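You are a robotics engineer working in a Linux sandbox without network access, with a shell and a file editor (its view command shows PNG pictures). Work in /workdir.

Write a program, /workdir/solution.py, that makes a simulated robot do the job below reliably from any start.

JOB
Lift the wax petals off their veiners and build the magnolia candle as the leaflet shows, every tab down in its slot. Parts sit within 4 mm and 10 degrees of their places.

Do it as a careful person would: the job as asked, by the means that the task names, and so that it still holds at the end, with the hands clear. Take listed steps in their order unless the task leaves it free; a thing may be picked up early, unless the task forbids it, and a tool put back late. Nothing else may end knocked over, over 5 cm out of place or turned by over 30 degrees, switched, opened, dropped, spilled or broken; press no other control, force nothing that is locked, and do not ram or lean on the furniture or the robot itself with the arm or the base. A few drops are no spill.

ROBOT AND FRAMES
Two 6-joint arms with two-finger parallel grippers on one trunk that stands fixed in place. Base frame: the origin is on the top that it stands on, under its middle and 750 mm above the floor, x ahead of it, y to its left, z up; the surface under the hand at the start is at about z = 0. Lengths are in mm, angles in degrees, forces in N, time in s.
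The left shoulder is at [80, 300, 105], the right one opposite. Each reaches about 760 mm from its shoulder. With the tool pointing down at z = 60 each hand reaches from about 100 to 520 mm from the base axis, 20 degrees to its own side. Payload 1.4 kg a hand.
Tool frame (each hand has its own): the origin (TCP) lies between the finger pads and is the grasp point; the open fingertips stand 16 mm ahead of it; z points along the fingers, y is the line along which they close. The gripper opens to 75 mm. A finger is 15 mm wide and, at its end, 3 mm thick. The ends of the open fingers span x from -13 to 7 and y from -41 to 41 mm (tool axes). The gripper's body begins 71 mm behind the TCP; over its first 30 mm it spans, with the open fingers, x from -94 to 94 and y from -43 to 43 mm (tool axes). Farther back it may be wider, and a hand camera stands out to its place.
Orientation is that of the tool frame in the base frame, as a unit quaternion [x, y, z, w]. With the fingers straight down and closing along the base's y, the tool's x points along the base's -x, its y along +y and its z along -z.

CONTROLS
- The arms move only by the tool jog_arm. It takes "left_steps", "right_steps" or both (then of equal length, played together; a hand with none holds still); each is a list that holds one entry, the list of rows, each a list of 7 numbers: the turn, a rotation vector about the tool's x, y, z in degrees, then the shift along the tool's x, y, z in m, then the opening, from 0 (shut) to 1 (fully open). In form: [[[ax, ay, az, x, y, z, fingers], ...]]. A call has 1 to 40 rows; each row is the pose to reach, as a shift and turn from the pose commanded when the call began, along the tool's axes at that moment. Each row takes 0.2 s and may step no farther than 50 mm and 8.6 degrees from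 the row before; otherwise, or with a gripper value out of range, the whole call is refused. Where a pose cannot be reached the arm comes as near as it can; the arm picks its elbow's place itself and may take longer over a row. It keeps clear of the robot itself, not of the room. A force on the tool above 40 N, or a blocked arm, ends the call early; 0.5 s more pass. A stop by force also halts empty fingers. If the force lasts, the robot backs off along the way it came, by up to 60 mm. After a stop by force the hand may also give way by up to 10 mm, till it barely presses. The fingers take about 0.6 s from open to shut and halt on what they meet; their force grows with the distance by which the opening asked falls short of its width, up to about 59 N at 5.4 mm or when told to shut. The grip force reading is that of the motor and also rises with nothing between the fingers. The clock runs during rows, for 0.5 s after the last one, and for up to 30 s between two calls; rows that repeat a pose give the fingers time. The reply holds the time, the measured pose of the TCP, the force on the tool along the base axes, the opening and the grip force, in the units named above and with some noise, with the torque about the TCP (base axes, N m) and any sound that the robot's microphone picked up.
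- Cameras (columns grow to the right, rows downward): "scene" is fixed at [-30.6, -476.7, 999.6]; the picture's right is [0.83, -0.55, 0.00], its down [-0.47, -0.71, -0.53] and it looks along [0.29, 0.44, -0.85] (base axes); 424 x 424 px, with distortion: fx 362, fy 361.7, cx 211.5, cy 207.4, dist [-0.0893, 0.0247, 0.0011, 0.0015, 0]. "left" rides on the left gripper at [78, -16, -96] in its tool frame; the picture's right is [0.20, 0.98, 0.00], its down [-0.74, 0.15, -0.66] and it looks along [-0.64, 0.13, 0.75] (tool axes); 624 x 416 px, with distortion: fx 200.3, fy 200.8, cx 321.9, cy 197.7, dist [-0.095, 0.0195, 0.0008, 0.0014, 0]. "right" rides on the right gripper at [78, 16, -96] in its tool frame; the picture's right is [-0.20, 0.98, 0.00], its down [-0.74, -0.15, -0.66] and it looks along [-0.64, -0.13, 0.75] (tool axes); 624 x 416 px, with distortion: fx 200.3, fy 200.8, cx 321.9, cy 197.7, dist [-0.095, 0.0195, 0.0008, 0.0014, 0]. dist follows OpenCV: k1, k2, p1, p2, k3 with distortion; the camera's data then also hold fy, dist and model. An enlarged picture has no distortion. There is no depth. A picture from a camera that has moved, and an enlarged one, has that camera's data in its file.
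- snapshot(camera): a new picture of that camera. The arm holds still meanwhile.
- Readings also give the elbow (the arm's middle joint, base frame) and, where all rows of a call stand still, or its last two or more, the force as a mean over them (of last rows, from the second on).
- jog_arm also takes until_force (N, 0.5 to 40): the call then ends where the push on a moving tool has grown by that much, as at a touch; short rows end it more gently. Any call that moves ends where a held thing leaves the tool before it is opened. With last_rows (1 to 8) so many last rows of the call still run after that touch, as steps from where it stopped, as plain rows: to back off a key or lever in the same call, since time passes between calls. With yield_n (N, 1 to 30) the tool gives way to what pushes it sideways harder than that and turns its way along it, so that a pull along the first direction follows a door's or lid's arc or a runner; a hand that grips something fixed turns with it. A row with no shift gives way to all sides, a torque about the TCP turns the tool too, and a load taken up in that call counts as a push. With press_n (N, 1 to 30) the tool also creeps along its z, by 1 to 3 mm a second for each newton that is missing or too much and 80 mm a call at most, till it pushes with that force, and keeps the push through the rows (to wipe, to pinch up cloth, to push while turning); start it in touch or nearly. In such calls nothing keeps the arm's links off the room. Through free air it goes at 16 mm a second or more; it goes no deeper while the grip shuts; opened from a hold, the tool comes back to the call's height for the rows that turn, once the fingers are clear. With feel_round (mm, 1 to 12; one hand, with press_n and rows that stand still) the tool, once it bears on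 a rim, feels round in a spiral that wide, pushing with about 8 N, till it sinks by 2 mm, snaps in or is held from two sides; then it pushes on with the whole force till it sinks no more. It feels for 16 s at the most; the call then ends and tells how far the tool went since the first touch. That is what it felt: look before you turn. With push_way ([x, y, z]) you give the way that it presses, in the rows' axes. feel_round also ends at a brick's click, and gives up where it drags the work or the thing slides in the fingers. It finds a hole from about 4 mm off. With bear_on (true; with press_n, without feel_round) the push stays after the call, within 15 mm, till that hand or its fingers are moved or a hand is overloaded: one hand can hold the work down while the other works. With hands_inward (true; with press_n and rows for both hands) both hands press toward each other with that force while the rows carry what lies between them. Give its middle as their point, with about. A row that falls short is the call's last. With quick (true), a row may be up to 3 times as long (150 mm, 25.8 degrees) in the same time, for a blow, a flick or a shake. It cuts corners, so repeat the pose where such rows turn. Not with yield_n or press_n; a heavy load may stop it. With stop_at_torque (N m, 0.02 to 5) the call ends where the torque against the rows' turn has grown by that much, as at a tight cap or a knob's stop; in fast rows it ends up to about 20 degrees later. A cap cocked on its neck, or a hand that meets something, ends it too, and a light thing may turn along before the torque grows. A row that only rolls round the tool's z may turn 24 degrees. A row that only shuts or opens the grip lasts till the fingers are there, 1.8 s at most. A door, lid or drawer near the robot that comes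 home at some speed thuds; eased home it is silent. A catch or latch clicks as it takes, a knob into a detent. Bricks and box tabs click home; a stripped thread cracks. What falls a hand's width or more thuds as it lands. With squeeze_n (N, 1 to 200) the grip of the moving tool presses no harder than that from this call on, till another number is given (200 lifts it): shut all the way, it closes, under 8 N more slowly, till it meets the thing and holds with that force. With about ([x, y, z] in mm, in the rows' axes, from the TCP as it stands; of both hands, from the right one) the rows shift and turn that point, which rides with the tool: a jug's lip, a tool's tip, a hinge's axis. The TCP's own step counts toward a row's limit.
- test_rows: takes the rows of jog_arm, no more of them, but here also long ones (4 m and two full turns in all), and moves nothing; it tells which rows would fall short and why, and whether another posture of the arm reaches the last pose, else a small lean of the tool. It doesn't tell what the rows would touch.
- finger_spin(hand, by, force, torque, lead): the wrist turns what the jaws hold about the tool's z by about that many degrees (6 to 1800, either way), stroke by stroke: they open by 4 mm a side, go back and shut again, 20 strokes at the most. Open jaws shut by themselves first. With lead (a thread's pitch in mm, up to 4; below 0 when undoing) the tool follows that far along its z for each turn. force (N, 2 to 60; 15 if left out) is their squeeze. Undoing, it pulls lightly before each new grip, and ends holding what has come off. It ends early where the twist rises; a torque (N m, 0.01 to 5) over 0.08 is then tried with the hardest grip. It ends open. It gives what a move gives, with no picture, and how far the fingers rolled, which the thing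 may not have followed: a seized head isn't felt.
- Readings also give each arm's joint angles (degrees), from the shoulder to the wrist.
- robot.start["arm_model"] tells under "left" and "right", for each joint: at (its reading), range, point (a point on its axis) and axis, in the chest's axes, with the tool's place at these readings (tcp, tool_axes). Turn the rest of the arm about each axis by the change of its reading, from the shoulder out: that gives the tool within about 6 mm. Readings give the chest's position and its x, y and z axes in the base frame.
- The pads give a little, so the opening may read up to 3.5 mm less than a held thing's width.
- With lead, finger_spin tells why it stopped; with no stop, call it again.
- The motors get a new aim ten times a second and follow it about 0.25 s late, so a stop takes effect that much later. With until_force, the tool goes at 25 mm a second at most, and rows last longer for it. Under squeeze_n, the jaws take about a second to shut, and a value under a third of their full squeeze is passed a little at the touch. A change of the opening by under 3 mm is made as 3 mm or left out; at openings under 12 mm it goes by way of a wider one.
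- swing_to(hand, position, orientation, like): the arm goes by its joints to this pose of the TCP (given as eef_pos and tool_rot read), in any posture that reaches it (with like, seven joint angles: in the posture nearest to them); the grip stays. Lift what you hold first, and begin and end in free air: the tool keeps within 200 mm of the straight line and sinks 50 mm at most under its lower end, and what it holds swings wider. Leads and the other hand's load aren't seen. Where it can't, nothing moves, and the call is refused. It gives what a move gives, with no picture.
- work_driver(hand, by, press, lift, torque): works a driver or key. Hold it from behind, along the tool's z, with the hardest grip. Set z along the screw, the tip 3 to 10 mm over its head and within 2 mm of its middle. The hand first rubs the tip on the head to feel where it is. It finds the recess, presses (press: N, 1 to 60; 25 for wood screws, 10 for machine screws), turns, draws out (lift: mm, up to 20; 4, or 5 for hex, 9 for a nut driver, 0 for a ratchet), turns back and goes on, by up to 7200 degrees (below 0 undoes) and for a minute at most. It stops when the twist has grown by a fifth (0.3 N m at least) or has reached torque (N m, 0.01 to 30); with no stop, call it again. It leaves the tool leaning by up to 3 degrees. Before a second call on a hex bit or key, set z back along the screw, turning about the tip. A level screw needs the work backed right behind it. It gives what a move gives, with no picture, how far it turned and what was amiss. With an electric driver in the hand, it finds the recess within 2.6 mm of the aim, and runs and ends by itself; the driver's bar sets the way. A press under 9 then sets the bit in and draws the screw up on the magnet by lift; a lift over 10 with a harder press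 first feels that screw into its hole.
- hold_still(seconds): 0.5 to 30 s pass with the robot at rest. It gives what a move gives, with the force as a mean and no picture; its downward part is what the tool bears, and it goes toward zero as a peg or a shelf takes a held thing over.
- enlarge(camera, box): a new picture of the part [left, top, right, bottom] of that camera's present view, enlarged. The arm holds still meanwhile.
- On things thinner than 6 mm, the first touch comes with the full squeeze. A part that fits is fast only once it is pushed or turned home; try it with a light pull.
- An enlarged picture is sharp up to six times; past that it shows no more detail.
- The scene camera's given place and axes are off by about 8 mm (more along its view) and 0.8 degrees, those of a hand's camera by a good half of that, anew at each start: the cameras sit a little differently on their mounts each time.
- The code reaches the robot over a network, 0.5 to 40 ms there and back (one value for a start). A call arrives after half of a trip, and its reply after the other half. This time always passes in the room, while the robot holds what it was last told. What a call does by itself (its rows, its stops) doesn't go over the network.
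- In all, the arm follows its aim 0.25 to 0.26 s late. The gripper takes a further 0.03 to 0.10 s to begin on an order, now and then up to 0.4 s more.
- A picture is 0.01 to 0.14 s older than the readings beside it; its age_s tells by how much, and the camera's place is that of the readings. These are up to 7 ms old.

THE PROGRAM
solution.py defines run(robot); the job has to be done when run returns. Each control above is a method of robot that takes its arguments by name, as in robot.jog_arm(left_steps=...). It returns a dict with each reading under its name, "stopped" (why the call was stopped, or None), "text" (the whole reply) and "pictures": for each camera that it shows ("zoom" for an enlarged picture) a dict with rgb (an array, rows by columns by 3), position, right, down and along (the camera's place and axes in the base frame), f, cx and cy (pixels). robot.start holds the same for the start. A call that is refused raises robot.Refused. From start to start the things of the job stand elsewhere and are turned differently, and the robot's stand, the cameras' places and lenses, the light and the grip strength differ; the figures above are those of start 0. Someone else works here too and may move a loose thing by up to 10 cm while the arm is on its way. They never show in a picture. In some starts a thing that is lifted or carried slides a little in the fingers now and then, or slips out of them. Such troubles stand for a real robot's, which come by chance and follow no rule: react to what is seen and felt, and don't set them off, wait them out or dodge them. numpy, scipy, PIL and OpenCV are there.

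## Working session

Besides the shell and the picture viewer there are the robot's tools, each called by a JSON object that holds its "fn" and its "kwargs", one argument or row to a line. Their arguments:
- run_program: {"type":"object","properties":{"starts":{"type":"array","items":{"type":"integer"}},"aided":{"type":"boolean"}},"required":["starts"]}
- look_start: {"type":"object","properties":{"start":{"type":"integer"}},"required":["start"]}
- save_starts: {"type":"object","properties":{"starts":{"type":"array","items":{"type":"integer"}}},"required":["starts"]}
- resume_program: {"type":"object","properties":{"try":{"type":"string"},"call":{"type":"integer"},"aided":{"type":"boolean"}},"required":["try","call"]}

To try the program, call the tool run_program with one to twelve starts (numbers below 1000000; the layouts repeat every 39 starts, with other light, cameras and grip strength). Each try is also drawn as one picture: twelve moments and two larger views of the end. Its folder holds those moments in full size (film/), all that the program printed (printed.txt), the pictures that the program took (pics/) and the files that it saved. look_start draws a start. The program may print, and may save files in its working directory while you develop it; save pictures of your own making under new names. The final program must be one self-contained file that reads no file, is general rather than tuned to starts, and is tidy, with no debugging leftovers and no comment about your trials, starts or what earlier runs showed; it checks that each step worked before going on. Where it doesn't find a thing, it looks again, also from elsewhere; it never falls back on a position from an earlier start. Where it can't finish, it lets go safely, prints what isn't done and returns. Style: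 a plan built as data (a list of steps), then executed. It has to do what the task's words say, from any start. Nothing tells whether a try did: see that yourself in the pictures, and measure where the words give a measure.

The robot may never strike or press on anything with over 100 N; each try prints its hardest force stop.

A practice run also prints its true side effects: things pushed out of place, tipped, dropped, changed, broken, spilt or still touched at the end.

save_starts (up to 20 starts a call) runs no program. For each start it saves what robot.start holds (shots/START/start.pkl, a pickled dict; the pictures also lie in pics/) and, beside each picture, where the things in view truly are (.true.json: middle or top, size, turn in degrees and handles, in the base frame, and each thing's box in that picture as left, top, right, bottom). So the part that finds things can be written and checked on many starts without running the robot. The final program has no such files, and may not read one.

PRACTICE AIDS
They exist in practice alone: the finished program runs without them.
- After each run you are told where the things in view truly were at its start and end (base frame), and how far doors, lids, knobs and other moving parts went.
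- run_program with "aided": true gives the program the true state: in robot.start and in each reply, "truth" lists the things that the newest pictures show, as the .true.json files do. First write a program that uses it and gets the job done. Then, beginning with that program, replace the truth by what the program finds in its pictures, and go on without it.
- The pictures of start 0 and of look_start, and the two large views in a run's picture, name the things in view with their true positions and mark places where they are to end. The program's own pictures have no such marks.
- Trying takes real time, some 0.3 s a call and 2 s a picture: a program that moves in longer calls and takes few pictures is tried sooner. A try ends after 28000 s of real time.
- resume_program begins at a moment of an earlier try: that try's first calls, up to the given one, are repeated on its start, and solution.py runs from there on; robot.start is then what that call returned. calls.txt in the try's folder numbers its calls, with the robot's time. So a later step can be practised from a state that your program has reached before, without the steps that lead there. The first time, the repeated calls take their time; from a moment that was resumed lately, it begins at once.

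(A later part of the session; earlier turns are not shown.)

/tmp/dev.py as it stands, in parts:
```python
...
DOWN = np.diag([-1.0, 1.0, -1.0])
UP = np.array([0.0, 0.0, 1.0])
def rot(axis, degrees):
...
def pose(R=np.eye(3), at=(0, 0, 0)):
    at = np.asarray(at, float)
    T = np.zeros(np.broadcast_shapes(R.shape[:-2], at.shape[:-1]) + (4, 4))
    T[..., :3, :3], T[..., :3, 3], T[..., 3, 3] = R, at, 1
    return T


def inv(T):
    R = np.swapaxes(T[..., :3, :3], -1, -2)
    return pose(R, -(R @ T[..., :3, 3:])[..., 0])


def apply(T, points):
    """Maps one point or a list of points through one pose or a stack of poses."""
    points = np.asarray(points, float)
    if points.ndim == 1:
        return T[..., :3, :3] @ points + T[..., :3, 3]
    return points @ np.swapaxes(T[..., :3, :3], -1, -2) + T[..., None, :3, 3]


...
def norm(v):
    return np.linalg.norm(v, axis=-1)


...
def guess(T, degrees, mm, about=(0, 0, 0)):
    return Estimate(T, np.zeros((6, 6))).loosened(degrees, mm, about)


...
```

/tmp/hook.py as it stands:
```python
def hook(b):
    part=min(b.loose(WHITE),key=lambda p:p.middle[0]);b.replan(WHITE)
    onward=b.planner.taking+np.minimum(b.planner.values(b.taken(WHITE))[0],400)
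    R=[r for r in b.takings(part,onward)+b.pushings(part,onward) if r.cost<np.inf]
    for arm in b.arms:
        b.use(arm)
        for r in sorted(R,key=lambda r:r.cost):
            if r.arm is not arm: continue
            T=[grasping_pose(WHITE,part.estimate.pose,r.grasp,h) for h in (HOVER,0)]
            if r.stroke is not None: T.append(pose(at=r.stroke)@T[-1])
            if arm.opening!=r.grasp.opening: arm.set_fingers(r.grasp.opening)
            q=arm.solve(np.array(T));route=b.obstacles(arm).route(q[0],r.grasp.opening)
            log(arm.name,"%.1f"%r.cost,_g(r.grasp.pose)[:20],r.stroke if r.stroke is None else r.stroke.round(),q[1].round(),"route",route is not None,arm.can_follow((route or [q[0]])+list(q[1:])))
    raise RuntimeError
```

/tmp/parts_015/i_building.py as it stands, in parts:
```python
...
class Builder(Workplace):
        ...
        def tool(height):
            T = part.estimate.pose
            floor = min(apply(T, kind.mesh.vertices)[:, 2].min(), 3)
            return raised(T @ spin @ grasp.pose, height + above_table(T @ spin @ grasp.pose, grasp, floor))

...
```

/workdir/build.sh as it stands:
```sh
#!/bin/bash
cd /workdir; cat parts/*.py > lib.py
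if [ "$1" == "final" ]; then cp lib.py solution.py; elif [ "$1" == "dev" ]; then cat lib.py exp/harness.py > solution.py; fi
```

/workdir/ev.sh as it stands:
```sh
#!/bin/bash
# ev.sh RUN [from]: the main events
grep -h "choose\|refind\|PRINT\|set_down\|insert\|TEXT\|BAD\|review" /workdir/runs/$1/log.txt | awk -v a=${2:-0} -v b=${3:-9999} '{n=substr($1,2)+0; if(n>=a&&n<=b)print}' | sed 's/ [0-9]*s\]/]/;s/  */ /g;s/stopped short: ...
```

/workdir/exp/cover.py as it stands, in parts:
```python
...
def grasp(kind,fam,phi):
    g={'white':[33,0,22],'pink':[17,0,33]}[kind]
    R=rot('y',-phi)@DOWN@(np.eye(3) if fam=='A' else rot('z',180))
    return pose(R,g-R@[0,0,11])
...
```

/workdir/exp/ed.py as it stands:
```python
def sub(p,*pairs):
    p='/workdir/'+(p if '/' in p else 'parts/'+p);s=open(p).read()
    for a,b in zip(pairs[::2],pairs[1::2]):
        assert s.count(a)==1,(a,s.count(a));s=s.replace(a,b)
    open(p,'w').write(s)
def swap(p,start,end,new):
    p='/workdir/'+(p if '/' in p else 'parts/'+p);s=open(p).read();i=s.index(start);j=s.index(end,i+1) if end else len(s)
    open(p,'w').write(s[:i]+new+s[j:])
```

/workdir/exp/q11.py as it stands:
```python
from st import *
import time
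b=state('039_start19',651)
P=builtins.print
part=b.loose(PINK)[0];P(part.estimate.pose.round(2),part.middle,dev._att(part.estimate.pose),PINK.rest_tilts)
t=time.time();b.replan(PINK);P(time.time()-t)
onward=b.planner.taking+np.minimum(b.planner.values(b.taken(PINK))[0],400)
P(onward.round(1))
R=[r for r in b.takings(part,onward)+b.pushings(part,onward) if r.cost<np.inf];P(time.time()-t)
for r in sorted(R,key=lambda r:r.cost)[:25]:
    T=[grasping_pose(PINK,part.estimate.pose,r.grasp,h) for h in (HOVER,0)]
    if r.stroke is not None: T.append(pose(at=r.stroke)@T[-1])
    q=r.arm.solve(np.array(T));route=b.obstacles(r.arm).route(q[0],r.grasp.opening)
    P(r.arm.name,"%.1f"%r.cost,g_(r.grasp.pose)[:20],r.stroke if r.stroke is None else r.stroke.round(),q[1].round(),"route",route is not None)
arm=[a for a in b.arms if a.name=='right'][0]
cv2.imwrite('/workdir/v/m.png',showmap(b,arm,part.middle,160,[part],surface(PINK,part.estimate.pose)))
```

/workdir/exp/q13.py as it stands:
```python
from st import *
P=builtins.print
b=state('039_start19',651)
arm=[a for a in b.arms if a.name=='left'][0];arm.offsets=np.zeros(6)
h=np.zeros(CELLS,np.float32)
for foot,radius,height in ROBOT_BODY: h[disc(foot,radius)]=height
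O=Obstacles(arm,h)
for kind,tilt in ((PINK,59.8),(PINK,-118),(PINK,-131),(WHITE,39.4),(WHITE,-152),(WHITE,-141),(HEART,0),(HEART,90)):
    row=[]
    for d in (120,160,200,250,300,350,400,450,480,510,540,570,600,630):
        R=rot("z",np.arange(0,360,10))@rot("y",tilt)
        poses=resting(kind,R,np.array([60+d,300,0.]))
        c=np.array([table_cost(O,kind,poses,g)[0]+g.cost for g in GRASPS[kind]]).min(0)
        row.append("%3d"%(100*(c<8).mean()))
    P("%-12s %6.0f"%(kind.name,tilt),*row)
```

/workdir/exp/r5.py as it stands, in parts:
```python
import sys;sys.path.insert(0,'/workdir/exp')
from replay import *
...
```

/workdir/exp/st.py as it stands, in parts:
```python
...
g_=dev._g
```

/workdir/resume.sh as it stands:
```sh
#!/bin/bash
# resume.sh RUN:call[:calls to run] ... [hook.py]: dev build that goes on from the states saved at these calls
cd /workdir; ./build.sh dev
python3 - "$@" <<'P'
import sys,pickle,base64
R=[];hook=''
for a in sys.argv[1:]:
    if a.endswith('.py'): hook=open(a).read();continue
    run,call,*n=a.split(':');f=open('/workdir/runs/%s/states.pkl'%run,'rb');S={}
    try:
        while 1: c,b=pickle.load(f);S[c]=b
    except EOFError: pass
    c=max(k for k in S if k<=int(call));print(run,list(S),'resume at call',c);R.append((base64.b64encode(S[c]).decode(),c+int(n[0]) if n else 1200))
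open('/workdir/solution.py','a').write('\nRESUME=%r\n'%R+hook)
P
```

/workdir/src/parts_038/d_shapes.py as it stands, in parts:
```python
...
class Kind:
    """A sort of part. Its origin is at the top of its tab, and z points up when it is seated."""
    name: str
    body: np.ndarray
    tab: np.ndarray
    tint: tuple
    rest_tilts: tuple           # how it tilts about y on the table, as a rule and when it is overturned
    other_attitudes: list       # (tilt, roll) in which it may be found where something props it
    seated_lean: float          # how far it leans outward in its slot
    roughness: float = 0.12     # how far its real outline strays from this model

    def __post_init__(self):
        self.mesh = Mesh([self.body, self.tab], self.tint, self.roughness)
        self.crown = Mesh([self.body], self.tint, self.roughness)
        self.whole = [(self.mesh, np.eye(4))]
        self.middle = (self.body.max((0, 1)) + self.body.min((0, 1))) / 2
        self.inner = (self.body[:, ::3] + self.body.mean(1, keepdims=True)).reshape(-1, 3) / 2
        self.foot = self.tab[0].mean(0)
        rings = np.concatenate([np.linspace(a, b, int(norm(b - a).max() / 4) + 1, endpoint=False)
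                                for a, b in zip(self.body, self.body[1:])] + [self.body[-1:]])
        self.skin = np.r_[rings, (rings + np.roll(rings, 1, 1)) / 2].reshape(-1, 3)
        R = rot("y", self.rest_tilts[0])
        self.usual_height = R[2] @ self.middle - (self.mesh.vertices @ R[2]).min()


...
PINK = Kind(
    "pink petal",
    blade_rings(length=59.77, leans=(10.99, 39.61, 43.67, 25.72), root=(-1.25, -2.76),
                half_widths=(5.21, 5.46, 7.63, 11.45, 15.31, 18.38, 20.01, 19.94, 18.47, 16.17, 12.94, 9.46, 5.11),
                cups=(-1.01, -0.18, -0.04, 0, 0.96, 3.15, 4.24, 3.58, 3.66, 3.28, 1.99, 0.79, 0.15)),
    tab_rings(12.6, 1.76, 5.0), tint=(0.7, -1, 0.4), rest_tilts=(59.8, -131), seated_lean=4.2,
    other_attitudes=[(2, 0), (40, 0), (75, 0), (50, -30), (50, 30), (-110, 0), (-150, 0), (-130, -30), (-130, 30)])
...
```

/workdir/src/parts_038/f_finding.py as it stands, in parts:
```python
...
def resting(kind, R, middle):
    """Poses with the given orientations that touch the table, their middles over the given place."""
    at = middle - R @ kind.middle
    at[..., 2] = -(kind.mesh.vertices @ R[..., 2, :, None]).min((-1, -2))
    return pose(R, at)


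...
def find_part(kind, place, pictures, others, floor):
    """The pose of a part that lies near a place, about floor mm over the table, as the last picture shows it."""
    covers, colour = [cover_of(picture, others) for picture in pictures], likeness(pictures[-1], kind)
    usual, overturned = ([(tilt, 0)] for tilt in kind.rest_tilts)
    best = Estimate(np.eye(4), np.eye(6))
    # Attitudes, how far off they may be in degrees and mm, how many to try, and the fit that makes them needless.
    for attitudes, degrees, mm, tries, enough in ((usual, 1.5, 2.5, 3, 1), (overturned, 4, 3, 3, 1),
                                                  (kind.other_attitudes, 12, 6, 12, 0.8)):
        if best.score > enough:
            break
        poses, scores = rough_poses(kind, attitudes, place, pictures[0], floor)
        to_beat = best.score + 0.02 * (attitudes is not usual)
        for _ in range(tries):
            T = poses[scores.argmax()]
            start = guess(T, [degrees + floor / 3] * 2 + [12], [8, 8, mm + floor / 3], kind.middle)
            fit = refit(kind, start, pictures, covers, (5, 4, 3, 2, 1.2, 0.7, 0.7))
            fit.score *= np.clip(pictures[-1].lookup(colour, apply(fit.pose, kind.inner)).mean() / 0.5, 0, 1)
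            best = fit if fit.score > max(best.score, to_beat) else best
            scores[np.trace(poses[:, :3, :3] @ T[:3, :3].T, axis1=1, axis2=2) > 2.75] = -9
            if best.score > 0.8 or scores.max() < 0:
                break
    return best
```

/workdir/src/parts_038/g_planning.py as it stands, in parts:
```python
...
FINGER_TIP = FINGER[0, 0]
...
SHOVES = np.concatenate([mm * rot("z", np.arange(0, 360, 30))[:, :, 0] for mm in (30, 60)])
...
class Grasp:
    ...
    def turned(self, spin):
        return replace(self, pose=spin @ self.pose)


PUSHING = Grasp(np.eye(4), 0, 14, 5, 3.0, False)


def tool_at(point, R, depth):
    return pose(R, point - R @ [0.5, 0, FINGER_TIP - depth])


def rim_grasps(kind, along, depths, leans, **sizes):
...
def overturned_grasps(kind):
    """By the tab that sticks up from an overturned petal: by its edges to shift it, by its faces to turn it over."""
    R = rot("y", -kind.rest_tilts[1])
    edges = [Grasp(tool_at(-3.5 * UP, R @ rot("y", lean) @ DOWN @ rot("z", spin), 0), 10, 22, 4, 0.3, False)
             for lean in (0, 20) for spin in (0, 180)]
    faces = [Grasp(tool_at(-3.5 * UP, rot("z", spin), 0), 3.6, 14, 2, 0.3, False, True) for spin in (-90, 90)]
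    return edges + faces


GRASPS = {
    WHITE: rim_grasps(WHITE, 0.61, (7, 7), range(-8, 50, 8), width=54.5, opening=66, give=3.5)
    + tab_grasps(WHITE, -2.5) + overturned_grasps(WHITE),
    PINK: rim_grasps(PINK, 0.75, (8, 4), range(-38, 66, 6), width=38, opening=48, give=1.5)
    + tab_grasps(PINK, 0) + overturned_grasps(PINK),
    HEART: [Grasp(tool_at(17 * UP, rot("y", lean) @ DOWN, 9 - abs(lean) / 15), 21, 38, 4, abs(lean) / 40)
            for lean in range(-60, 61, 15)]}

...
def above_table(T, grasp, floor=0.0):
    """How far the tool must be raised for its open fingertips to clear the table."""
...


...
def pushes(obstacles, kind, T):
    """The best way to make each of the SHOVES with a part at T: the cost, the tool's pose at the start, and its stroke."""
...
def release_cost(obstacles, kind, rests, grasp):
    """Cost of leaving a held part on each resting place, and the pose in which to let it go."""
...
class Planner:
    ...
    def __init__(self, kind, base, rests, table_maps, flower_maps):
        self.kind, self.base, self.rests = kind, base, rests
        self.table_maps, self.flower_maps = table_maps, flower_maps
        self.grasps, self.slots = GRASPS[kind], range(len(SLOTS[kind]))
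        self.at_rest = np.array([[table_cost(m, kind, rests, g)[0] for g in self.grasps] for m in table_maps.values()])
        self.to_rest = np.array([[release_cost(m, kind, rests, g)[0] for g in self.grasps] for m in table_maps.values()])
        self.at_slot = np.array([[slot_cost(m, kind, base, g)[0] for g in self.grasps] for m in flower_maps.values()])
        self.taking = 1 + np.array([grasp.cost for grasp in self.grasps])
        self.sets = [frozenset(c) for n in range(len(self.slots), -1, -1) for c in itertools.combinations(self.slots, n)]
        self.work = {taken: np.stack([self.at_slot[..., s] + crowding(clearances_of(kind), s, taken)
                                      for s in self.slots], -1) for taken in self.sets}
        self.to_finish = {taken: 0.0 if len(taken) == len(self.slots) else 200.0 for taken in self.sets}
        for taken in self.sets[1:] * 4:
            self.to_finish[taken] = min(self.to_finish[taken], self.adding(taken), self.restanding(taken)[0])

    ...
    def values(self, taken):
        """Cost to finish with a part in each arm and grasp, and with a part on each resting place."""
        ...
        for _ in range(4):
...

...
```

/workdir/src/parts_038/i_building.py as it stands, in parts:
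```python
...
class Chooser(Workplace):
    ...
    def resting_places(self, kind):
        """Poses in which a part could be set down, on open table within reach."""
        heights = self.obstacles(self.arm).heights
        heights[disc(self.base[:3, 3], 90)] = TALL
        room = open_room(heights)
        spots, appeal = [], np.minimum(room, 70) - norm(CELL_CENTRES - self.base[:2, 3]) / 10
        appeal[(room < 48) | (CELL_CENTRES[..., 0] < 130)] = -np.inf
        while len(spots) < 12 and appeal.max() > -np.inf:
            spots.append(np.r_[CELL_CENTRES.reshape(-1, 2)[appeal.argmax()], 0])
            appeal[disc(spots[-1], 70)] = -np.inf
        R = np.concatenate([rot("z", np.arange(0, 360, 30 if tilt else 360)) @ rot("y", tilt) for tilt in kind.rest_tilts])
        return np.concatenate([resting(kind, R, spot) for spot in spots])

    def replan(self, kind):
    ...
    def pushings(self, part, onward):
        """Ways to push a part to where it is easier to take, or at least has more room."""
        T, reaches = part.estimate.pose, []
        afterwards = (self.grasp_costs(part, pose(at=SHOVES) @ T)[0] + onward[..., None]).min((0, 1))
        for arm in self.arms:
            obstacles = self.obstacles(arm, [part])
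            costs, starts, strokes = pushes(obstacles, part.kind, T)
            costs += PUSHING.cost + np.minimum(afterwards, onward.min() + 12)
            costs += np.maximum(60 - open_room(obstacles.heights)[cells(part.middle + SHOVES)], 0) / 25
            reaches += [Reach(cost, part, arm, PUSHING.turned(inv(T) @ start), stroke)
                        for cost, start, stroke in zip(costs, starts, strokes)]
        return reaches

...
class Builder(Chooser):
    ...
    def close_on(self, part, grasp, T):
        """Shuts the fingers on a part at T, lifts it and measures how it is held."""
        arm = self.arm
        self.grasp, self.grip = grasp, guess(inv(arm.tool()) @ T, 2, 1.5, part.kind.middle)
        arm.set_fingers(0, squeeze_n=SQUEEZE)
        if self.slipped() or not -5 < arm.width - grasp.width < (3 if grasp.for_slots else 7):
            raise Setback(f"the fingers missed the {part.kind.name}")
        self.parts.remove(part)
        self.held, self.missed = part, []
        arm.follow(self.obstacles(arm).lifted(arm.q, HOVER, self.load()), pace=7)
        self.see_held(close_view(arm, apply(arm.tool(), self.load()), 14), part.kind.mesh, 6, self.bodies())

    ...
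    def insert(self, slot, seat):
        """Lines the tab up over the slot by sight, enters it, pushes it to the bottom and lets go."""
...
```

```bash
cd /workdir && python3 - <<'E'
import sys;sys.path.insert(0,'/workdir/exp')
from ed import *
sub('g_planning.py','''    edges = [Grasp(tool_at(-3.5 * UP, R @ rot("y", lean) @ DOWN @ rot("z", spin), 0), 10, 22, 4, 0.3, False)
             for lean in (0, 20) for spin in (0, 180)]
''','''    stances = [(-42, 0), (-20, 0), (-20, 180), (5, 0), (5, 180), (28, 180)]
    edges = [Grasp(tool_at(-6.5 * UP, R @ rot("x", roll) @ rot("y", lean) @ DOWN @ rot("z", spin), 3),
                   10, 22, 3, 0.3 + abs(roll) / 25, False)
             for (lean, spin), roll in itertools.product(stances, (-20, 0, 20))]
''','''rot("y", lean) @ DOWN, 9 - abs(lean) / 15), 21, 38, 4, abs(lean) / 40)
            for lean in range(-60, 61, 15)]}''','''rot("y", lean) @ DOWN, max(9 - abs(lean) / 15, 5)), 21, 38, 4, abs(lean) / 40)
            for lean in [*range(-60, 61, 15), -120, -90, 90, 120]]}''')
sub('i_building.py','''        """Ways to push a part to where it is easier to take, or at least has more room."""''','''        """Ways to push a part to where it is easier to take, or at least toward the open table."""''',
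'''        for arm in self.arms:
            obstacles = self.obstacles(arm, [part])
            costs, starts, strokes = pushes(obstacles, part.kind, T)
            costs += PUSHING.cost + np.minimum(afterwards, onward.min() + 12)
''','''        to_go = lambda places: norm(places[..., None, :2] - self.planner.rests[:, :2, 3]).min(-1)
        afterwards = np.minimum(afterwards, onward.min() + 13 + (to_go(part.middle + SHOVES) - to_go(part.middle)) / 20)
        for arm in self.arms:
            obstacles = self.obstacles(arm, [part])
            costs, starts, strokes = pushes(obstacles, part.kind, T)
            costs += PUSHING.cost + afterwards
''')
E
cd exp && python3 q13.py && python3 q11.py | tail -30
```

```text
pink petal       60 100 100 100 100 100 100 100 100 100 100 100  94  61  25
pink petal     -118  94 100 100 100 100 100 100 100 100 100 100  69  36  25
pink petal     -131 100 100 100 100 100 100 100 100 100 100 100 100  94  69
white petal      39 100 100 100 100 100 100 100 100 100 100 100  88  66  36
white petal    -152  97 100 100 100 100 100 100 100 100 100 100 100  94  63
white petal    -141  94 100 100 100 100 100 100 100 100 100 100  97  69  41
heart             0 100 100 100 100 100 100 100 100 100 100 100 100 100 100
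heart            90 100 100 100 100 100 100 100 100 100 100 100 100  91  41
[[  1.4   1.4   1.4   1.4   1.4   1.4   1.3   1.8   1.2   1.2   1.1   1.2   1.4   1.8  11.2   3.1   4.    2.8   4.    2.8   4.    2.8   4.    2.8   4.    2.8   4.    2.8   4.1   2.9   5.1   4.1
    5.    5.9   5.3   5.9   5.9   5.3   6.1   7.1   5.2   6.4   8.3   7.    7.8   7.8   7.    8.3   8.7   7.8   8.7   7.8   7.    8.6   8.4   7.3   8.4   8.1   7.3   8.1   6.3   6. ]
 [  9.   10.2   9.2  10.3   9.2  11.7   9.5  19.3   9.5 401.  401.  401.  401.  401.1   1.5   3.4   1.5   2.8   1.5   2.8   1.6   2.8   2.8   2.8   2.8   2.8   2.8   2.8   2.9   2.9   5.8   4.1
    4.8   5.1   4.5   4.9   6.2   4.5   5.9   6.1   4.1   5.9   8.1   7.3   8.7   8.1   7.3   8.1   9.1   8.3   8.7   8.6   7.3   8.1   7.8   7.    8.3   7.8   7.    8.3   5.6   6.4]]
5.273892641067505
right 7.3 A phi -89 side 0 at  None [-29.  35.  85.  31.   4.  -5.] route True
right 8.6 B phi -110 side -19  None [-21.  58.  42.  69. -20.  -5.] route True
right 10.8 B phi -118 side 0 at [ 40. -23.   0.] [-23.  35.  83.  62.  -1. -80.] route True
right 10.8 B phi -118 side 0 at [46.  0.  0.] [-27.  36.  81.  63.  -1. -83.] route True
right 10.8 B phi -98 side -3 at [-58. -34.   0.] [-23.  38.  77.  44.  -3. -20.] route True
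right 10.9 B phi -118 side 0 at [40. 23.  0.] [-29.  41.  73.  66.  -1. -86.] route True
right 10.9 B phi -118 side 0 at [ -0. -46.   0.] [-18.  43.  69.  67.  -1. -75.] route True
right 10.9 A phi -98 side -3 at [ 23. -40.   0.] [-31.  23. 103.  34.  -0.  62.] route True
right 10.9 B phi -98 side -3 at [-32. -19.   0.] [-23.  38.  77.  44.  -3. -20.] route True
right 10.9 B phi -98 side -3 at [-76.   0.   0.] [-21.  42.  71.  45.  -4. -49.] route True
right 11.0 B phi -98 side -3 at [-19. -32.   0.] [-22.  35.  83.  41.  -3. -19.] route True
right 11.0 B phi -98 side -3 at [23. 40.  0.] [-30.  31.  90.  38.  -1. -57.] route True
right 11.0 B phi -98 side -3 at [38. 66.  0.] [-30.  31.  90.  38.  -1. -57.] route True
right 11.0 B phi -98 side -3 at [ 0. 46.  0.] [-29.  36.  83.  41.  -1. -55.] route True
right 11.1 B phi -98 side -3 at [66. 38.  0.] [-29.  26.  97.  35.  -1. -56.] route True
right 11.1 B phi -98 side -3 at [-23.  40.   0.] [-27.  39.  76.  43.  -2. -54.] route True
right 11.1 B phi -98 side -3 at [ 0. 76.  0.] [-29.  36.  83.  41.  -1. -55.] route True
right 11.1 B phi -98 side -3 at [76.  0.  0.] [-27.  22. 103.  33.  -2. -54.] route True
right 11.2 B phi -98 side -3 at [-46.   0.   0.] [-21.  42.  71.  45.  -4. -49.] route True
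right 11.2 B phi -98 side -3 at [ 66. -38.   0.] [-23.  21. 105.  33.  -3. -50.] route True
right 11.3 B phi -98 side -3 at [-40.  23.   0.] [-24.  41.  76.  42.  -3. -81.] route True
right 11.5 B phi -98 side -3 at [-66.  38.   0.] [-24.  41.  76.  42.  -3. -81.] route True
right 11.9 B phi -98 side -3 at [-38.  66.   0.] [-27.  39.  76.  43.  -2. -54.] route True
right 12.3 B phi -98 side -3 at [-34. -58.   0.] [-22.  35.  83.  41.  -3. -19.] route True
right 20.5 B phi -98 side -3 at [ 38. -66.   0.] [-20.  23. 101.  34.  -4. -47.] route True
```

```bash
cd /workdir && python3 - <<'E'
import sys;sys.path.insert(0,'/workdir/exp')
from ed import *
sub('i_building.py','''        afterwards = np.minimum(afterwards, onward.min() + 13 + (to_go(part.middle + SHOVES) - to_go(part.middle)) / 20)
''','''        astray = (to_go(part.middle + SHOVES) - to_go(part.middle)) / 20
        afterwards = np.minimum(afterwards + astray / 4, onward.min() + 13 + astray)
''')
E
./resume.sh 039_start19:651:350
```

```text
039_start19 [130, 147, 152, 186, 251, 291, 323, 354, 373, 410, 433, 463, 492, 509, 547, 587, 606, 651, 664, 683, 702, 719, 738, 756, 768, 794, 816, 840, 860, 886, 906, 909, 918, 928, 937, 947, 957, 967, 976, 985, 995, 1007, 1016, 1026] resume at call 651
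```

{"fn": "resume_program", "kwargs": {
  "try": "039_start19",
  "call": 651,
  "aided": true
}}

```text
start 19: the program ran to its end; ended at 1243 s after 130 calls; force stops 0; side effects: none; picture: runs/040_start19/film.png
truly, at the start (base frame, mm): large white petal middle [314.0, 53.0, 2.0], turned 10.0 degrees; large white petal middle [423.0, 62.0, 2.0], turned 165.0 degrees; large white petal middle [187.0, 118.0, 2.0], turned -38.0 degrees; large white petal middle [553.0, 216.0, 2.0], turned -48.0 degrees; large white petal middle [440.0, 314.0, 2.0], turned -151.0 degrees; small pink petal middle [337.0, -251.0, 9.0], turned -5.0 degrees; small pink petal middle [487.0, -453.0, 2.0], turned -169.0 degrees; small pink petal middle [120.0, -111.0, 2.0], turned 51.0 degrees; small pink petal middle [224.0, 57.0, 2.0], turned 87.0 degrees; small pink petal middle [96.0, -429.0, 2.0], turned -22.0 degrees; yellow candle heart middle [439.0, -157.0, 26.0], turned -111.0 degrees; small casting veiner middle [392.0, -255.0, 22.0], turned 0.0 degrees; small casting veiner middle [392.0, -340.0, 22.0], turned 0.0 degrees; large casting veiner middle [399.0, 230.0, 19.0], turned 0.0 degrees; large casting veiner middle [274.0, 285.0, 19.0], turned 0.0 degrees; small casting veiner middle [267.0, -310.0, 22.0], turned 0.0 degrees
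truly, at the end (base frame, mm): large white petal middle [385.0, -91.0, 39.0], turned -36.0 degrees; large white petal middle [316.0, 3.0, 39.0], turned 108.0 degrees; large white petal middle [273.0, -55.0, 39.0], turned 180.0 degrees; large white petal middle [316.0, -113.0, 39.0], turned -108.0 degrees; large white petal middle [385.0, -19.0, 39.0], turned 36.0 degrees; small pink petal middle [371.0, -55.0, 52.0], turned 0.0 degrees; small pink petal middle [346.0, -89.0, 52.0], turned -72.0 degrees; small pink petal middle [306.0, -76.0, 52.0], turned -144.0 degrees; small pink petal middle [306.0, -33.0, 52.0], turned 144.0 degrees; small pink petal middle [346.0, -21.0, 52.0], turned 72.0 degrees; yellow candle heart middle [335.0, -55.0, 50.0], turned -110.0 degrees; small casting veiner middle [267.0, -395.0, 22.0], turned 0.0 degrees; small casting veiner middle [267.0, -310.0, 22.0], turned 0.0 degrees; large casting veiner middle [274.0, 285.0, 19.0], turned 0.0 degrees; small casting veiner middle [267.0, -225.0, 22.0], turned 0.0 degrees; peg block middle [395.0, -425.0, 8.0], turned -90.0 degrees
The magnolia candle is built.
```

```bash
cd /workdir && W=170 ./ev.sh 040_start19; grep -n "inspect\|PRINT\|see_held\|close_on" runs/040_start19/log.txt | cut -c1-200 | head -50
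```

```text
[652] C pink None [ 484 -545 3 ] right A phi -89 side 0 TAB cost 7 left 1.6
[667] set_down [ 194 -107 8] yaw 90 tilt -131 roll 0.0
[675] C pink None [ 194 -108 6] right B phi -111 side 0 TAB cost 7 left 1.6
[684] set_down [172 16 8] yaw 120 tilt -131 roll 0.0
[690] C pink None [172 18 7] right B phi -136 side 0 TAB cost 7 left 1.5
[700] set_down [ 468 -368 8] yaw -120 tilt -131 roll 0.0
[708] C pink None [ 470 -371 3] right B phi -111 side 0 TAB cost 7 left 1.6
[718] set_down [ 194 -107 8] yaw 90 tilt -131 roll 0.0
[727] C pink None [ 193 -109 17] left B phi 180 side 0 TAB cost 6 left 1.6
[740] set_down [182 77 51] yaw -90 tilt 117 roll 0.0
[750] C pink None [184 115 8 ] left A phi 40 side 0 cost 1 left 1.6
[759] insert 4 pink left A phi 40 side -0
[777] review 11
[781] PRINT The magnolia candle is built.
7:[664 1009s] close_on [-29.  35.  86.  30.   4.  -5.] A phi -89 side 0 at [-1.37 -1.54 -7.86] F [ 2.3 -1.7  2.9]
8:[667 1013s]  see_held -> 0.83 w 9.40 A phi -87 side 1 at [-1.98 -0.   -8.18] F [-1.5  0.9 -2.8]
12:[675 1032s]  inspect -> right pink petal True 0.79 [ 194.37 -108.29    6.05] yaw 90 tilt -118.1 roll 0.8 low 2.98 true [195.0, -126.0, 9.0] yaw -89.0 tilt 119
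18:[681 1046s] close_on [ 59.  -0. 128.  45.   4. -27.] B phi -111 side -0 at [-2.59  0.26 -5.41] F [-1.1  1.1  1.2]
19:[684 1050s]  see_held -> 0.90 w 9.50 B phi -110 side -0 at [-2.66 -0.11 -6.72] F [-0.4  0.1 -2.1]
23:[690 1064s]  inspect -> right pink petal True 0.82 [172.98  18.38   7.35] yaw 119 tilt -118.7 roll 1.4 low 3.85 true [182.0, 2.0, 9.0] yaw -60.0 tilt 119
29:[697 1080s] close_on [ 83.  39.  80.  73. -11. -33.] B phi -136 side -0 at [-3.21 -0.17 -5.17] F [0.8 0.6 1.1]
30:[700 1084s]  see_held -> 0.91 w 9.50 B phi -135 side 0 at [-2.7  -0.13 -5.88] F [ 0.6 -0.7 -2.1]
34:[708 1104s]  inspect -> right pink petal True 0.82 [ 470.98 -371.93    3.56] yaw -120 tilt -118.1 roll -0.9 low 0.47 true [485.0, -340.0, 9.0] yaw 61.0 tilt 119
40:[715 1117s] close_on [-12.  33.  86.  62.  -8. 111.] B phi -111 side -0 at [-3.36 -0.87 -5.18] F [ 0.2 -0.2 -1.2]
41:[718 1121s]  see_held -> 0.83 w 9.00 B phi -111 side 1 at [-3.15  0.02 -5.95] F [-1.6  0.3 -1.9]
45:[727 1144s]  inspect -> right pink petal True 0.81 [ 193.51 -109.51   17.75] yaw 90 tilt -139.1 roll 0.2 low 3.85 true [195.0, -127.0, 10.0] yaw -89.0 tilt 132
51:[737 1168s] close_on [-70.   8. 143. -16. -16. 104.] B phi 180 side 0 at [-0.15  0.08 -3.97] F [-0.6  0.3  1.4]
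52:[740 1172s]  see_held -> 0.91 w 3.20 A phi -179 side 0 at [-0.01  0.05 -5.  ] F [-0.8  0.2 -2.8]
56:[750 1196s]  inspect -> left pink petal True 0.89 [184.28 115.59   8.7 ] yaw -95 tilt 59.1 roll -0.2 low 0.70 true [178.0, 96.0, 2.0] yaw -93.0 tilt 59
62:[756 1210s] close_on [-69.  27. 102.  71.   6.  23.] A phi 40 side 0 at [24.98  0.64 33.46] F [ 0.3 -0.6  3.5]
63:[759 1214s]  see_held -> 0.94 w 38.10 A phi 40 side -0 at [24.8 -0.1 33.4] F [ 0.5 -0.9 -1.8]
66:[761 1218s]  see_held -> 0.84 w 38.10 A phi 41 side -0 at [24.33 -0.07 33.68] foot [ 1.9  -2.66 56.2 ] yaw 0 tilt 1.3 roll 0.3 F [ 2.5 -4.3  1.8]
68:[763 1220s]  see_held -> 0.81 w 38.10 A phi 41 side -0 at [23.98 -0.13 33.69] foot [-0.16 -0.96 15.75] yaw -0 tilt 0.5 roll -0.2 F [ 2.  -3.4  0.2]
70:[765 1222s]   see_held -> 0.87 w 38.10 A phi 42 side -0 at [23.85 -0.14 33.7 ] foot [-0.22 -1.19  4.83] yaw -0 tilt 0.6 roll -0.1 F [ 1.5 -2.2  1.1]
73:[768 1224s]   see_held -> 0.88 w 38.10 A phi 42 side 0 at [23.81 -0.12 33.7 ] foot [0.69 1.3  5.26] yaw -0 tilt 0.4 roll 0.5 F [-1.1  0.2 -1.1]
76:[770 1225s]   see_held -> 0.89 w 38.10 A phi 42 side 0 at [23.71 -0.17 33.71] foot [0.91 0.35 5.24] yaw 0 tilt 0.3 roll 0.1 F [ 1.2 -1.7  1.2]
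78:[772 1227s]   see_held -> 0.83 w 38.10 A phi 41 side 0 at [23.7  -0.15 33.66] foot [-0.38 -0.07 -4.02] yaw -0 tilt 1.1 roll -0.3 F [-1.2  0.7  1.1]
81:[774 1229s]  see_held -> 0.89 w 38.10 A phi 42 side 0 at [23.63 -0.13 33.81] foot [  0.51   0.06 -11.44] yaw -0 tilt 0.2 roll 0.1 F [ 2.5 -2.5  1.7]
87:[781 1243s] PRINT The magnolia candle is built.
```

View /workdir/runs/040_start19/film.png

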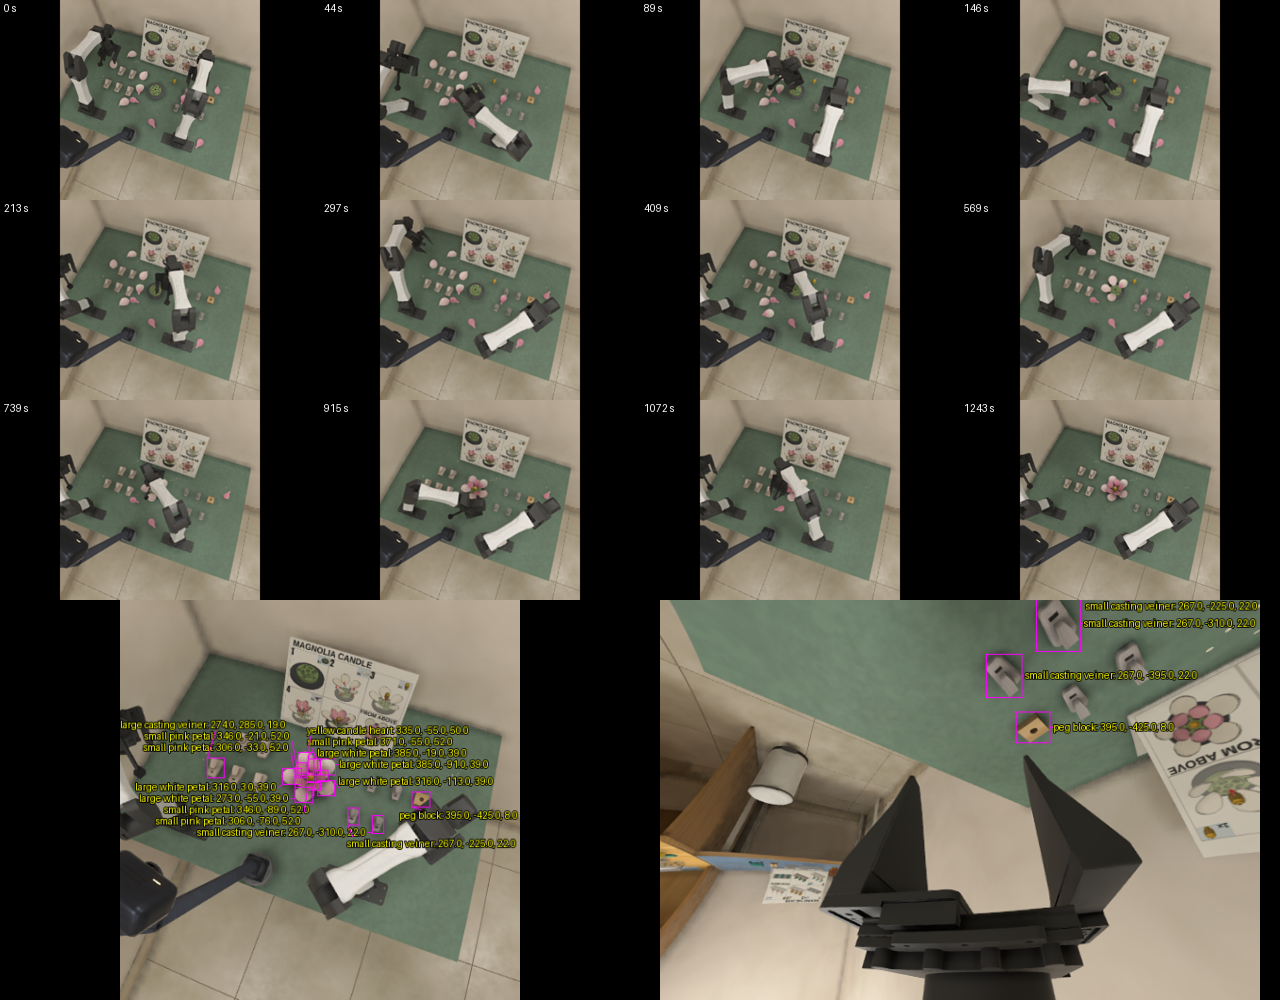

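```bash
cd /workdir && for f in runs/0{2,3,4}*/log.txt; do grep -A1 "close_on.*side -\?[1-9][0-9] " $f | cut -c1-150 | sed "s|^|$(basename $(dirname $f)) |"; done | head -50
```

```text
020_start4 [265 409s]  close_on [ 69.  12. 117.  54.  -7. -32.] B phi 39 side 40 at [ -0.3    5.08 -11.12] F [0.7 1.3 0.9]
020_start4 [266 410s] PRINT seat white petal 5 of 5: the fingers missed the white petal
020_start4 --
020_start4 [278 434s]  close_on [ 69.  13. 116.  54.  -7. -28.] B phi 39 side 40 at [ -1.54   5.63 -11.78] F [0.  0.4 2.8]
020_start4 [280 438s]   STOPPED jog_arm stopped in row 6 (left hand): the held thing left the tool; the commanded pose is now the measured one
020_start4 --
020_start4 [302 473s]  close_on [ 50.  28.  99.  72.  17. -28.] B phi 40 side 21 at [-1.46  2.63 -8.2 ] F [-1.3 -1.6  2.4]
020_start4 [305 477s]   see_held -> 0.55 w 9.00 B phi 38 side 18 at [ -1.13  -1.3  -11.25] F [ 0.1 -0.2 -2.6]
020_start4 --
020_start4 [369 576s]  close_on [-84.  39.  70.  57.   0.  -6.] A phi 3 side -14 at [-0.02 -2.41  8.74] F [-0.3  3.3 -1.4]
020_start4 [372 580s]   see_held -> 0.77 w 20.10 A phi 3 side -15 at [ 0.53 -3.06  9.43] F [ 0.   1.8 -2. ]
020_start4 --
020_start4 [641 1017s]  close_on [-56.  56.  48.  57.   1.  82.] B phi 60 side -20 at [-1.05 -1.54 -8.02] F [ 1.7 -2.6  0.6]
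020_start4 [644 1021s]   see_held -> 0.61 w 9.00 B phi 55 side -15 at [-0.28 -1.76 -9.49] F [-4.6  7.6 -1.7]
021_start0 [275 435s]  close_on [-44.  -2. 137.  59.  13.  21.] B phi 55 side 19 at [ -0.5    2.79 -10.98] F [-0.5 -0.9  5.7]
021_start0 [278 439s]   see_held -> 0.45 w 9.20 B phi 52 side 18 at [  0.94   2.79 -12.63] F [-0.5  0.8 -2.4]
021_start10 [500 818s]  close_on [ 53.  50.  59.  50.  -1. -88.] B phi 60 side 20 at [-1.74  2.71 -7.8 ] F [0.9 2.8 1. ]
021_start10 [503 822s]   see_held -> 0.89 w 9.50 B phi 56 side 16 at [-1.08 -0.17 -9.2 ] F [-0.6 -0.9 -1.9]
021_start6 [226 353s]  close_on [-46.  49.  61.  55.  15.  39.] B phi 39 side -20 at [ -1.88  -2.86 -10.47] F [ 4.4 -5.7  0.5]
021_start6 [229 357s]   see_held -> 0.73 w 8.90 B phi 34 side -5 at [ -2.59   1.05 -12.38] F [ 0.1  0.  -2. ]
029_start0 [353 586s] close_on [-23.  -6. 137.  61.  -7.  44.] B phi 39 side 40 at [ -2.16   4.08 -10.4 ] F [1.9 1.2 1.5]
029_start0 [354 588s] PRINT seat white petal 5 of 5: the fingers missed the white petal
029_start0 --
029_start0 [366 609s] close_on [-45.  -2. 139.  65.   6.  50.] B phi 58 side 38 at [-2.52  4.24 -9.56] F [-0.6 -0.3  0.6]
029_start0 [369 614s]  see_held -> 0.33 w 9.00 B phi 43 side 35 at [ -3.68   2.72 -13.89] F [-0.4  1.1 -2.5]
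029_start7 [318 538s] close_on [ -0.  13. 119.  26.  21. -79.] A phi 69 side -17 at [-2.8  -2.43 -7.28] F [ 1.8 -0.2 -0.4]
029_start7 [319 540s] PRINT seat white petal 4 of 5: the fingers missed the white petal
029_start7 --
029_start7 [338 574s] close_on [-64.   3. 135.  49.  26.  49.] B phi 40 side 20 at [-0.01  0.45 -9.47] F [-1.   0.2  0.5]
029_start7 [339 575s]  STOPPED jog_arm stopped in row 6 (left hand): the held thing left the tool; the commanded pose is now the measured one
029_start7 --
029_start7 [491 844s] close_on [ -0.  16. 116.  29.  25. -86.] A phi 69 side -17 at [-3.06 -1.07 -7.88] F [-2.   0.8  1.8]
029_start7 [492 846s] PRINT seat white petal 5 of 5: the fingers missed the white petal
029_start7 --
029_start7 [508 873s] close_on [ -0.  17. 113.  32.  26. -90.] A phi 68 side -18 at [-3.51  0.62 -8.22] F [ 1.2 -0.7  4.5]
029_start7 [509 875s] PRINT seat white petal 5 of 5: the fingers missed the white petal
029_start7 --
029_start7 [523 902s] close_on [ -8.  26. 105.  37.  19.  72.] B phi 55 side -19 at [-2.62 -1.46 -8.48] F [-0.5  1.1  0.4]
029_start7 [526 906s]  see_held -> 0.92 w 9.20 B phi 52 side -10 at [-4.29  0.16 -9.56] F [-0.6  0.7 -1.3]
032_start7 [451 756s] close_on [ -5.  26. 105.  35.  16.  80.] B phi 55 side -19 at [-3.54 -1.18 -9.52] F [-0.5  0.2  1.2]
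032_start7 [454 760s]  see_held -> 0.82 w 9.20 B phi 52 side -3 at [ -4.2   0.2 -10.2] F [-0.1 -0.1 -1.9]
034_start12 [347 544s] close_on [  6.  47.  63.  75.   1. -54.] B phi 39 side 20 at [  0.64   3.38 -12.81] F [-0.4  0.5  0.9]
034_start12 [350 548s]  see_held -> 0.63 w 9.00 B phi 33 side 5 at [ -1.07  -1.94 -14.97] F [-0.3  0.4 -2.5]
034_start3 [189 330s] close_on [ 45.  45.  69.  51. -11. -56.] B phi 39 side 20 at [ -2.32   3.12 -10.6 ] F [-1.3  0.1  0.5]
034_start3 [192 334s]  see_held -> 0.61 w 9.40 B phi 35 side 12 at [ -1.95  -0.28 -12.08] F [-1.  -0.3 -2.5]
034_start3 --
034_start3 [610 944s] close_on [ 12.  22. 107.  34.  -3. 100.] B phi 60 side -20 at [-1.22 -1.44 -7.61] F [-0.2 -2.   5. ]
034_start3 [613 948s]  see_held -> 0.69 w 9.40 B phi 59 side -11 at [-0.42 -0.69 -8.35] F [-0.3 -0.6 -1.5]
034_start5 [602 903s] close_on [-23.  48.  63.  53.  12.  53.] B phi 60 side -20 at [-0.87 -1.04 -7.7 ] F [ 0.1 -1.2  2.7]
034_start5 [605 907s]  see_held -> 0.55 w 9.30 B phi 58 side -13 at [-0.59 -1.14 -9.45] F [-1.1  0.7 -2.7]
```

```bash
cd /workdir && python3 - <<'E'
import sys;sys.path.insert(0,'/workdir/exp')
from ed import *
sub('g_planning.py','''        return replace(self, pose=spin @ self.pose)
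''','''        return replace(self, pose=spin @ self.pose)

    def as_held(self):
        """The grasp once the fingers are shut: they turn a tab square to their pads."""
        if self.for_slots:
            return self
        normal, closing = np.eye(3)[0 if self.endwise else 1], self.pose[:3, 1]
        R = Rotation.from_rotvec(np.cross(closing, normal) * np.sign(closing @ normal)).as_matrix() @ self.pose[:3, :3]
        return replace(self, pose=pose(R, apply(self.pose, FINGER_TIP * UP) * (1 - normal) - FINGER_TIP * R[:, 2]))
''','''    R = rot("y", -kind.rest_tilts[1])
''','''    steepest = kind.rest_tilts[-1]
    R = rot("y", -steepest)
''','''    faces = [Grasp(tool_at(-3.5 * UP, rot("z", spin), 0), 3.6, 14, 2, 0.3, False, True) for spin in (-90, 90)]
''','''    faces = [Grasp(tool_at(-3.5 * UP, rot("y", steepest - tilt) @ rot("z", spin), 0), 3.6, 14, 5, 0.3, False, True)
             for tilt in kind.rest_tilts[1:] for spin in (-90, 90)]
''','''        self.to_rest = np.array([[release_cost(m, kind, rests, g)[0] for g in self.grasps] for m in table_maps.values()])
''','''        self.to_rest = np.array([[release_cost(m, kind, rests, g.as_held())[0] for g in self.grasps]
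                                 for m in table_maps.values()])
''')
sub('d_shapes.py','rest_tilts=(59.8, -131)','rest_tilts=(59.8, -119, -132)','# how it tilts about y on the table, as a rule and when it is overturned','# how it tilts about y on the table: as a rule, then when it is overturned')
sub('f_finding.py','''    usual, overturned = ([(tilt, 0)] for tilt in kind.rest_tilts)
''','''    usual, overturned = ([(tilt, 0) for tilt in tilts] for tilts in (kind.rest_tilts[:1], kind.rest_tilts[1:]))
''')
sub('i_building.py','''        R = np.concatenate([rot("z", np.arange(0, 360, 30 if tilt else 360)) @ rot("y", tilt) for tilt in kind.rest_tilts])
''','''        R = np.concatenate([rot("z", np.arange(0, 360, 30 if tilt else 360)) @ rot("y", tilt)
                            for tilt in kind.rest_tilts[:2]])
''','''        self.grasp, self.grip = grasp, guess(inv(arm.tool()) @ T, 2, 1.5, part.kind.middle)
''','''        self.grasp = replace(grasp, pose=inv(T) @ arm.tool()).as_held()
        self.grip = guess(inv(self.grasp.pose), 2, 1.5, part.kind.middle)
''')
E
grep -n "self.grasp\b" parts/*.py | cut -c1-170; cd exp; python3 q11.py | tail -32|head -14; cat > q14.py <<'E'
from st import *
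P=builtins.print
for tilt in(-119,-132):
  T=resting(PINK,rot("y",tilt),np.zeros(3))
  for g in GRASPS[PINK][-4:]: P(tilt,g_(g.pose),above_table(T@g.pose,g),g_(g.as_held().pose))
for g in GRASPS[PINK][-10:-4]: P(g_(g.pose),g_(g.as_held().pose))
E
python3 q14.py
```

```text
parts/i_building.py:164:        self.grasp = None                   # the one meant for the part in hand
parts/i_building.py:250:        self.grasp = replace(grasp, pose=inv(T) @ arm.tool()).as_held()
parts/i_building.py:251:        self.grip = guess(inv(self.grasp.pose), 2, 1.5, part.kind.middle)
parts/i_building.py:261:        return self.arm.width < 0.45 * self.grasp.width
parts/i_building.py:326:        for_slots = for_slots and self.grasp.for_slots and len(self.missed) < 4
parts/i_building.py:327:        grasp = replace(self.grasp, pose=inv(self.grip.pose), width=arm.width, give=8, for_slots=for_slots)
parts/i_building.py:494:            arm.set_fingers(self.grasp.opening)
 [   0.      0.      0.      1.  ]] [ 460.04 -536.54    7.54] yaw -20 tilt -118.0 roll -0.2 (59.8, -119, -132)
4.733345031738281
[[  1.4   1.4   1.4   1.4   1.4   1.4   1.3   1.8   1.2   1.2   1.1   1.2   1.4   1.8  11.2   3.1   4.    2.8   4.    2.8   4.    2.8   4.    2.8   4.    2.8   4.    2.8   4.1   2.9   4.6   4.1
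    4.6   5.8   5.3   5.8   5.8   5.3   5.8   5.6   5.2   5.6   8.    7.2   8.    8.    7.2   8.    8.9   8.1   8.9   8.    7.2   8.    8.3   7.5   8.3   8.3   7.5   8.3   6.3   6.    6.3   6. ]
 [  8.8  10.    8.8  10.2   9.1  10.1   9.1  10.7   9.3   9.4   9.6  14.7 401.  401.1   1.5   3.4   1.5   2.8   1.5   2.8   1.6   2.8   2.8   2.8   2.8   2.8   2.8   2.8   2.9   2.9   4.6   4.1
    4.6   5.    4.5   5.1   5.    4.5   5.1   4.6   4.1   4.6   8.3   7.5   8.3   8.3   7.5   8.3   8.8   8.    8.8   8.7   7.9   8.7   8.    7.2   8.    8.    7.2   8.    5.6   6.4   5.6   6.4]]
5.656012296676636
right 7.5 B phi -90 side 0 at  None [-29.  36.  83.  33.   4.  -5.] route True
right 9.0 B phi -111 side -19  None [-21.  60.  38.  72. -20.  -5.] route True
right 10.6 B phi -98 side -3 at [ 0. 76.  0.] [-29.  36.  83.  41.  -1. -55.] route True
right 10.6 B phi -98 side -3 at [38. 66.  0.] [-30.  31.  90.  38.  -1. -57.] route True
right 10.9 B phi -98 side -3 at [ 0. 46.  0.] [-29.  36.  83.  41.  -1. -55.] route True
right 10.9 B phi -98 side -3 at [23. 40.  0.] [-30.  31.  90.  38.  -1. -57.] route True
right 10.9 B phi -118 side 0 at [40. 23.  0.] [-29.  41.  73.  66.  -1. -86.] route True
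-119 B phi -167 side 0 at [ 0.   0.5 -3.5] 3.2080852672332343 B phi -180 side 0 at [ 0.   0.5 -3.5]
-119 B phi -167 side 0 at [ 0.  -0.5 -3.5] 3.2080852672332343 B phi -180 side -0 at [ 0.  -0.5 -3.5]
-119 B phi 180 side 0 at [-0.   0.5 -3.5] 4.496539107520852 A phi 180 side 0 at [ 0.   0.5 -3.5]
-119 B phi 180 side 0 at [-0.  -0.5 -3.5] 4.496539107520852 A phi 180 side 0 at [ 0.  -0.5 -3.5]
-132 B phi -167 side 0 at [ 0.   0.5 -3.5] 0.0 B phi -180 side 0 at [ 0.   0.5 -3.5]
-132 B phi -167 side 0 at [ 0.  -0.5 -3.5] 0.0 B phi -180 side -0 at [ 0.  -0.5 -3.5]
-132 B phi 180 side 0 at [-0.   0.5 -3.5] 0.0 A phi 180 side 0 at [ 0.   0.5 -3.5]
-132 B phi 180 side 0 at [-0.  -0.5 -3.5] 0.0 A phi 180 side 0 at [ 0.  -0.5 -3.5]
A phi -137 side -20 at [-1.55 -1.01 -4.08] A phi -137 side -0 at [-1.55  0.   -4.08]
A phi -137 side 0 at [-1.68 -0.   -3.96] A phi -137 side 0 at [-1.68  0.   -3.96]
A phi -137 side 20 at [-1.55  1.01 -4.08] A phi -137 side 0 at [-1.55  0.   -4.08]
A phi -162 side -18 at [-0.45 -0.83 -3.61] A phi -160 side -0 at [-0.45  0.   -3.61]
A phi -160 side 0 at [-0.56 -0.   -3.51] A phi -160 side 0 at [-0.56  0.   -3.51]
A phi -162 side 18 at [-0.45  0.83 -3.61] A phi -160 side 0 at [-0.45  0.   -3.61]
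```

```bash
cd /workdir && ./resume.sh 040_start19:675:250
```

```text
040_start19 [652, 673, 688, 706, 725, 748] resume at call 673
```

{"fn": "resume_program", "kwargs": {
  "try": "040_start19",
  "call": 673,
  "aided": true
}}

```text
start 19: the program ran to its end; ended at 1171 s after 79 calls; force stops 0; side effects: none; picture: runs/041_start19/film.png
truly, at the start (base frame, mm): large white petal middle [314.0, 53.0, 2.0], turned 10.0 degrees; large white petal middle [423.0, 62.0, 2.0], turned 165.0 degrees; large white petal middle [187.0, 118.0, 2.0], turned -38.0 degrees; large white petal middle [553.0, 216.0, 2.0], turned -48.0 degrees; large white petal middle [440.0, 314.0, 2.0], turned -151.0 degrees; small pink petal middle [337.0, -251.0, 9.0], turned -5.0 degrees; small pink petal middle [487.0, -453.0, 2.0], turned -169.0 degrees; small pink petal middle [120.0, -111.0, 2.0], turned 51.0 degrees; small pink petal middle [224.0, 57.0, 2.0], turned 87.0 degrees; small pink petal middle [96.0, -429.0, 2.0], turned -22.0 degrees; yellow candle heart middle [439.0, -157.0, 26.0], turned -111.0 degrees; small casting veiner middle [392.0, -255.0, 22.0], turned 0.0 degrees; small casting veiner middle [392.0, -340.0, 22.0], turned 0.0 degrees; large casting veiner middle [399.0, 230.0, 19.0], turned 0.0 degrees; large casting veiner middle [274.0, 285.0, 19.0], turned 0.0 degrees; small casting veiner middle [267.0, -310.0, 22.0], turned 0.0 degrees
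truly, at the end (base frame, mm): large white petal middle [385.0, -91.0, 39.0], turned -36.0 degrees; large white petal middle [316.0, 3.0, 39.0], turned 108.0 degrees; large white petal middle [273.0, -55.0, 39.0], turned 180.0 degrees; large white petal middle [316.0, -113.0, 39.0], turned -108.0 degrees; large white petal middle [385.0, -19.0, 39.0], turned 36.0 degrees; small pink petal middle [371.0, -55.0, 52.0], turned 0.0 degrees; small pink petal middle [346.0, -89.0, 52.0], turned -72.0 degrees; small pink petal middle [306.0, -76.0, 52.0], turned -144.0 degrees; small pink petal middle [306.0, -33.0, 52.0], turned 144.0 degrees; small pink petal middle [346.0, -21.0, 52.0], turned 72.0 degrees; yellow candle heart middle [335.0, -55.0, 50.0], turned -110.0 degrees; small casting veiner middle [267.0, -395.0, 22.0], turned 0.0 degrees; small casting veiner middle [267.0, -310.0, 22.0], turned 0.0 degrees; large casting veiner middle [274.0, 285.0, 19.0], turned 0.0 degrees; small casting veiner middle [267.0, -225.0, 22.0], turned 0.0 degrees; peg block middle [395.0, -425.0, 8.0], turned -90.0 degrees
The magnolia candle is built.
```

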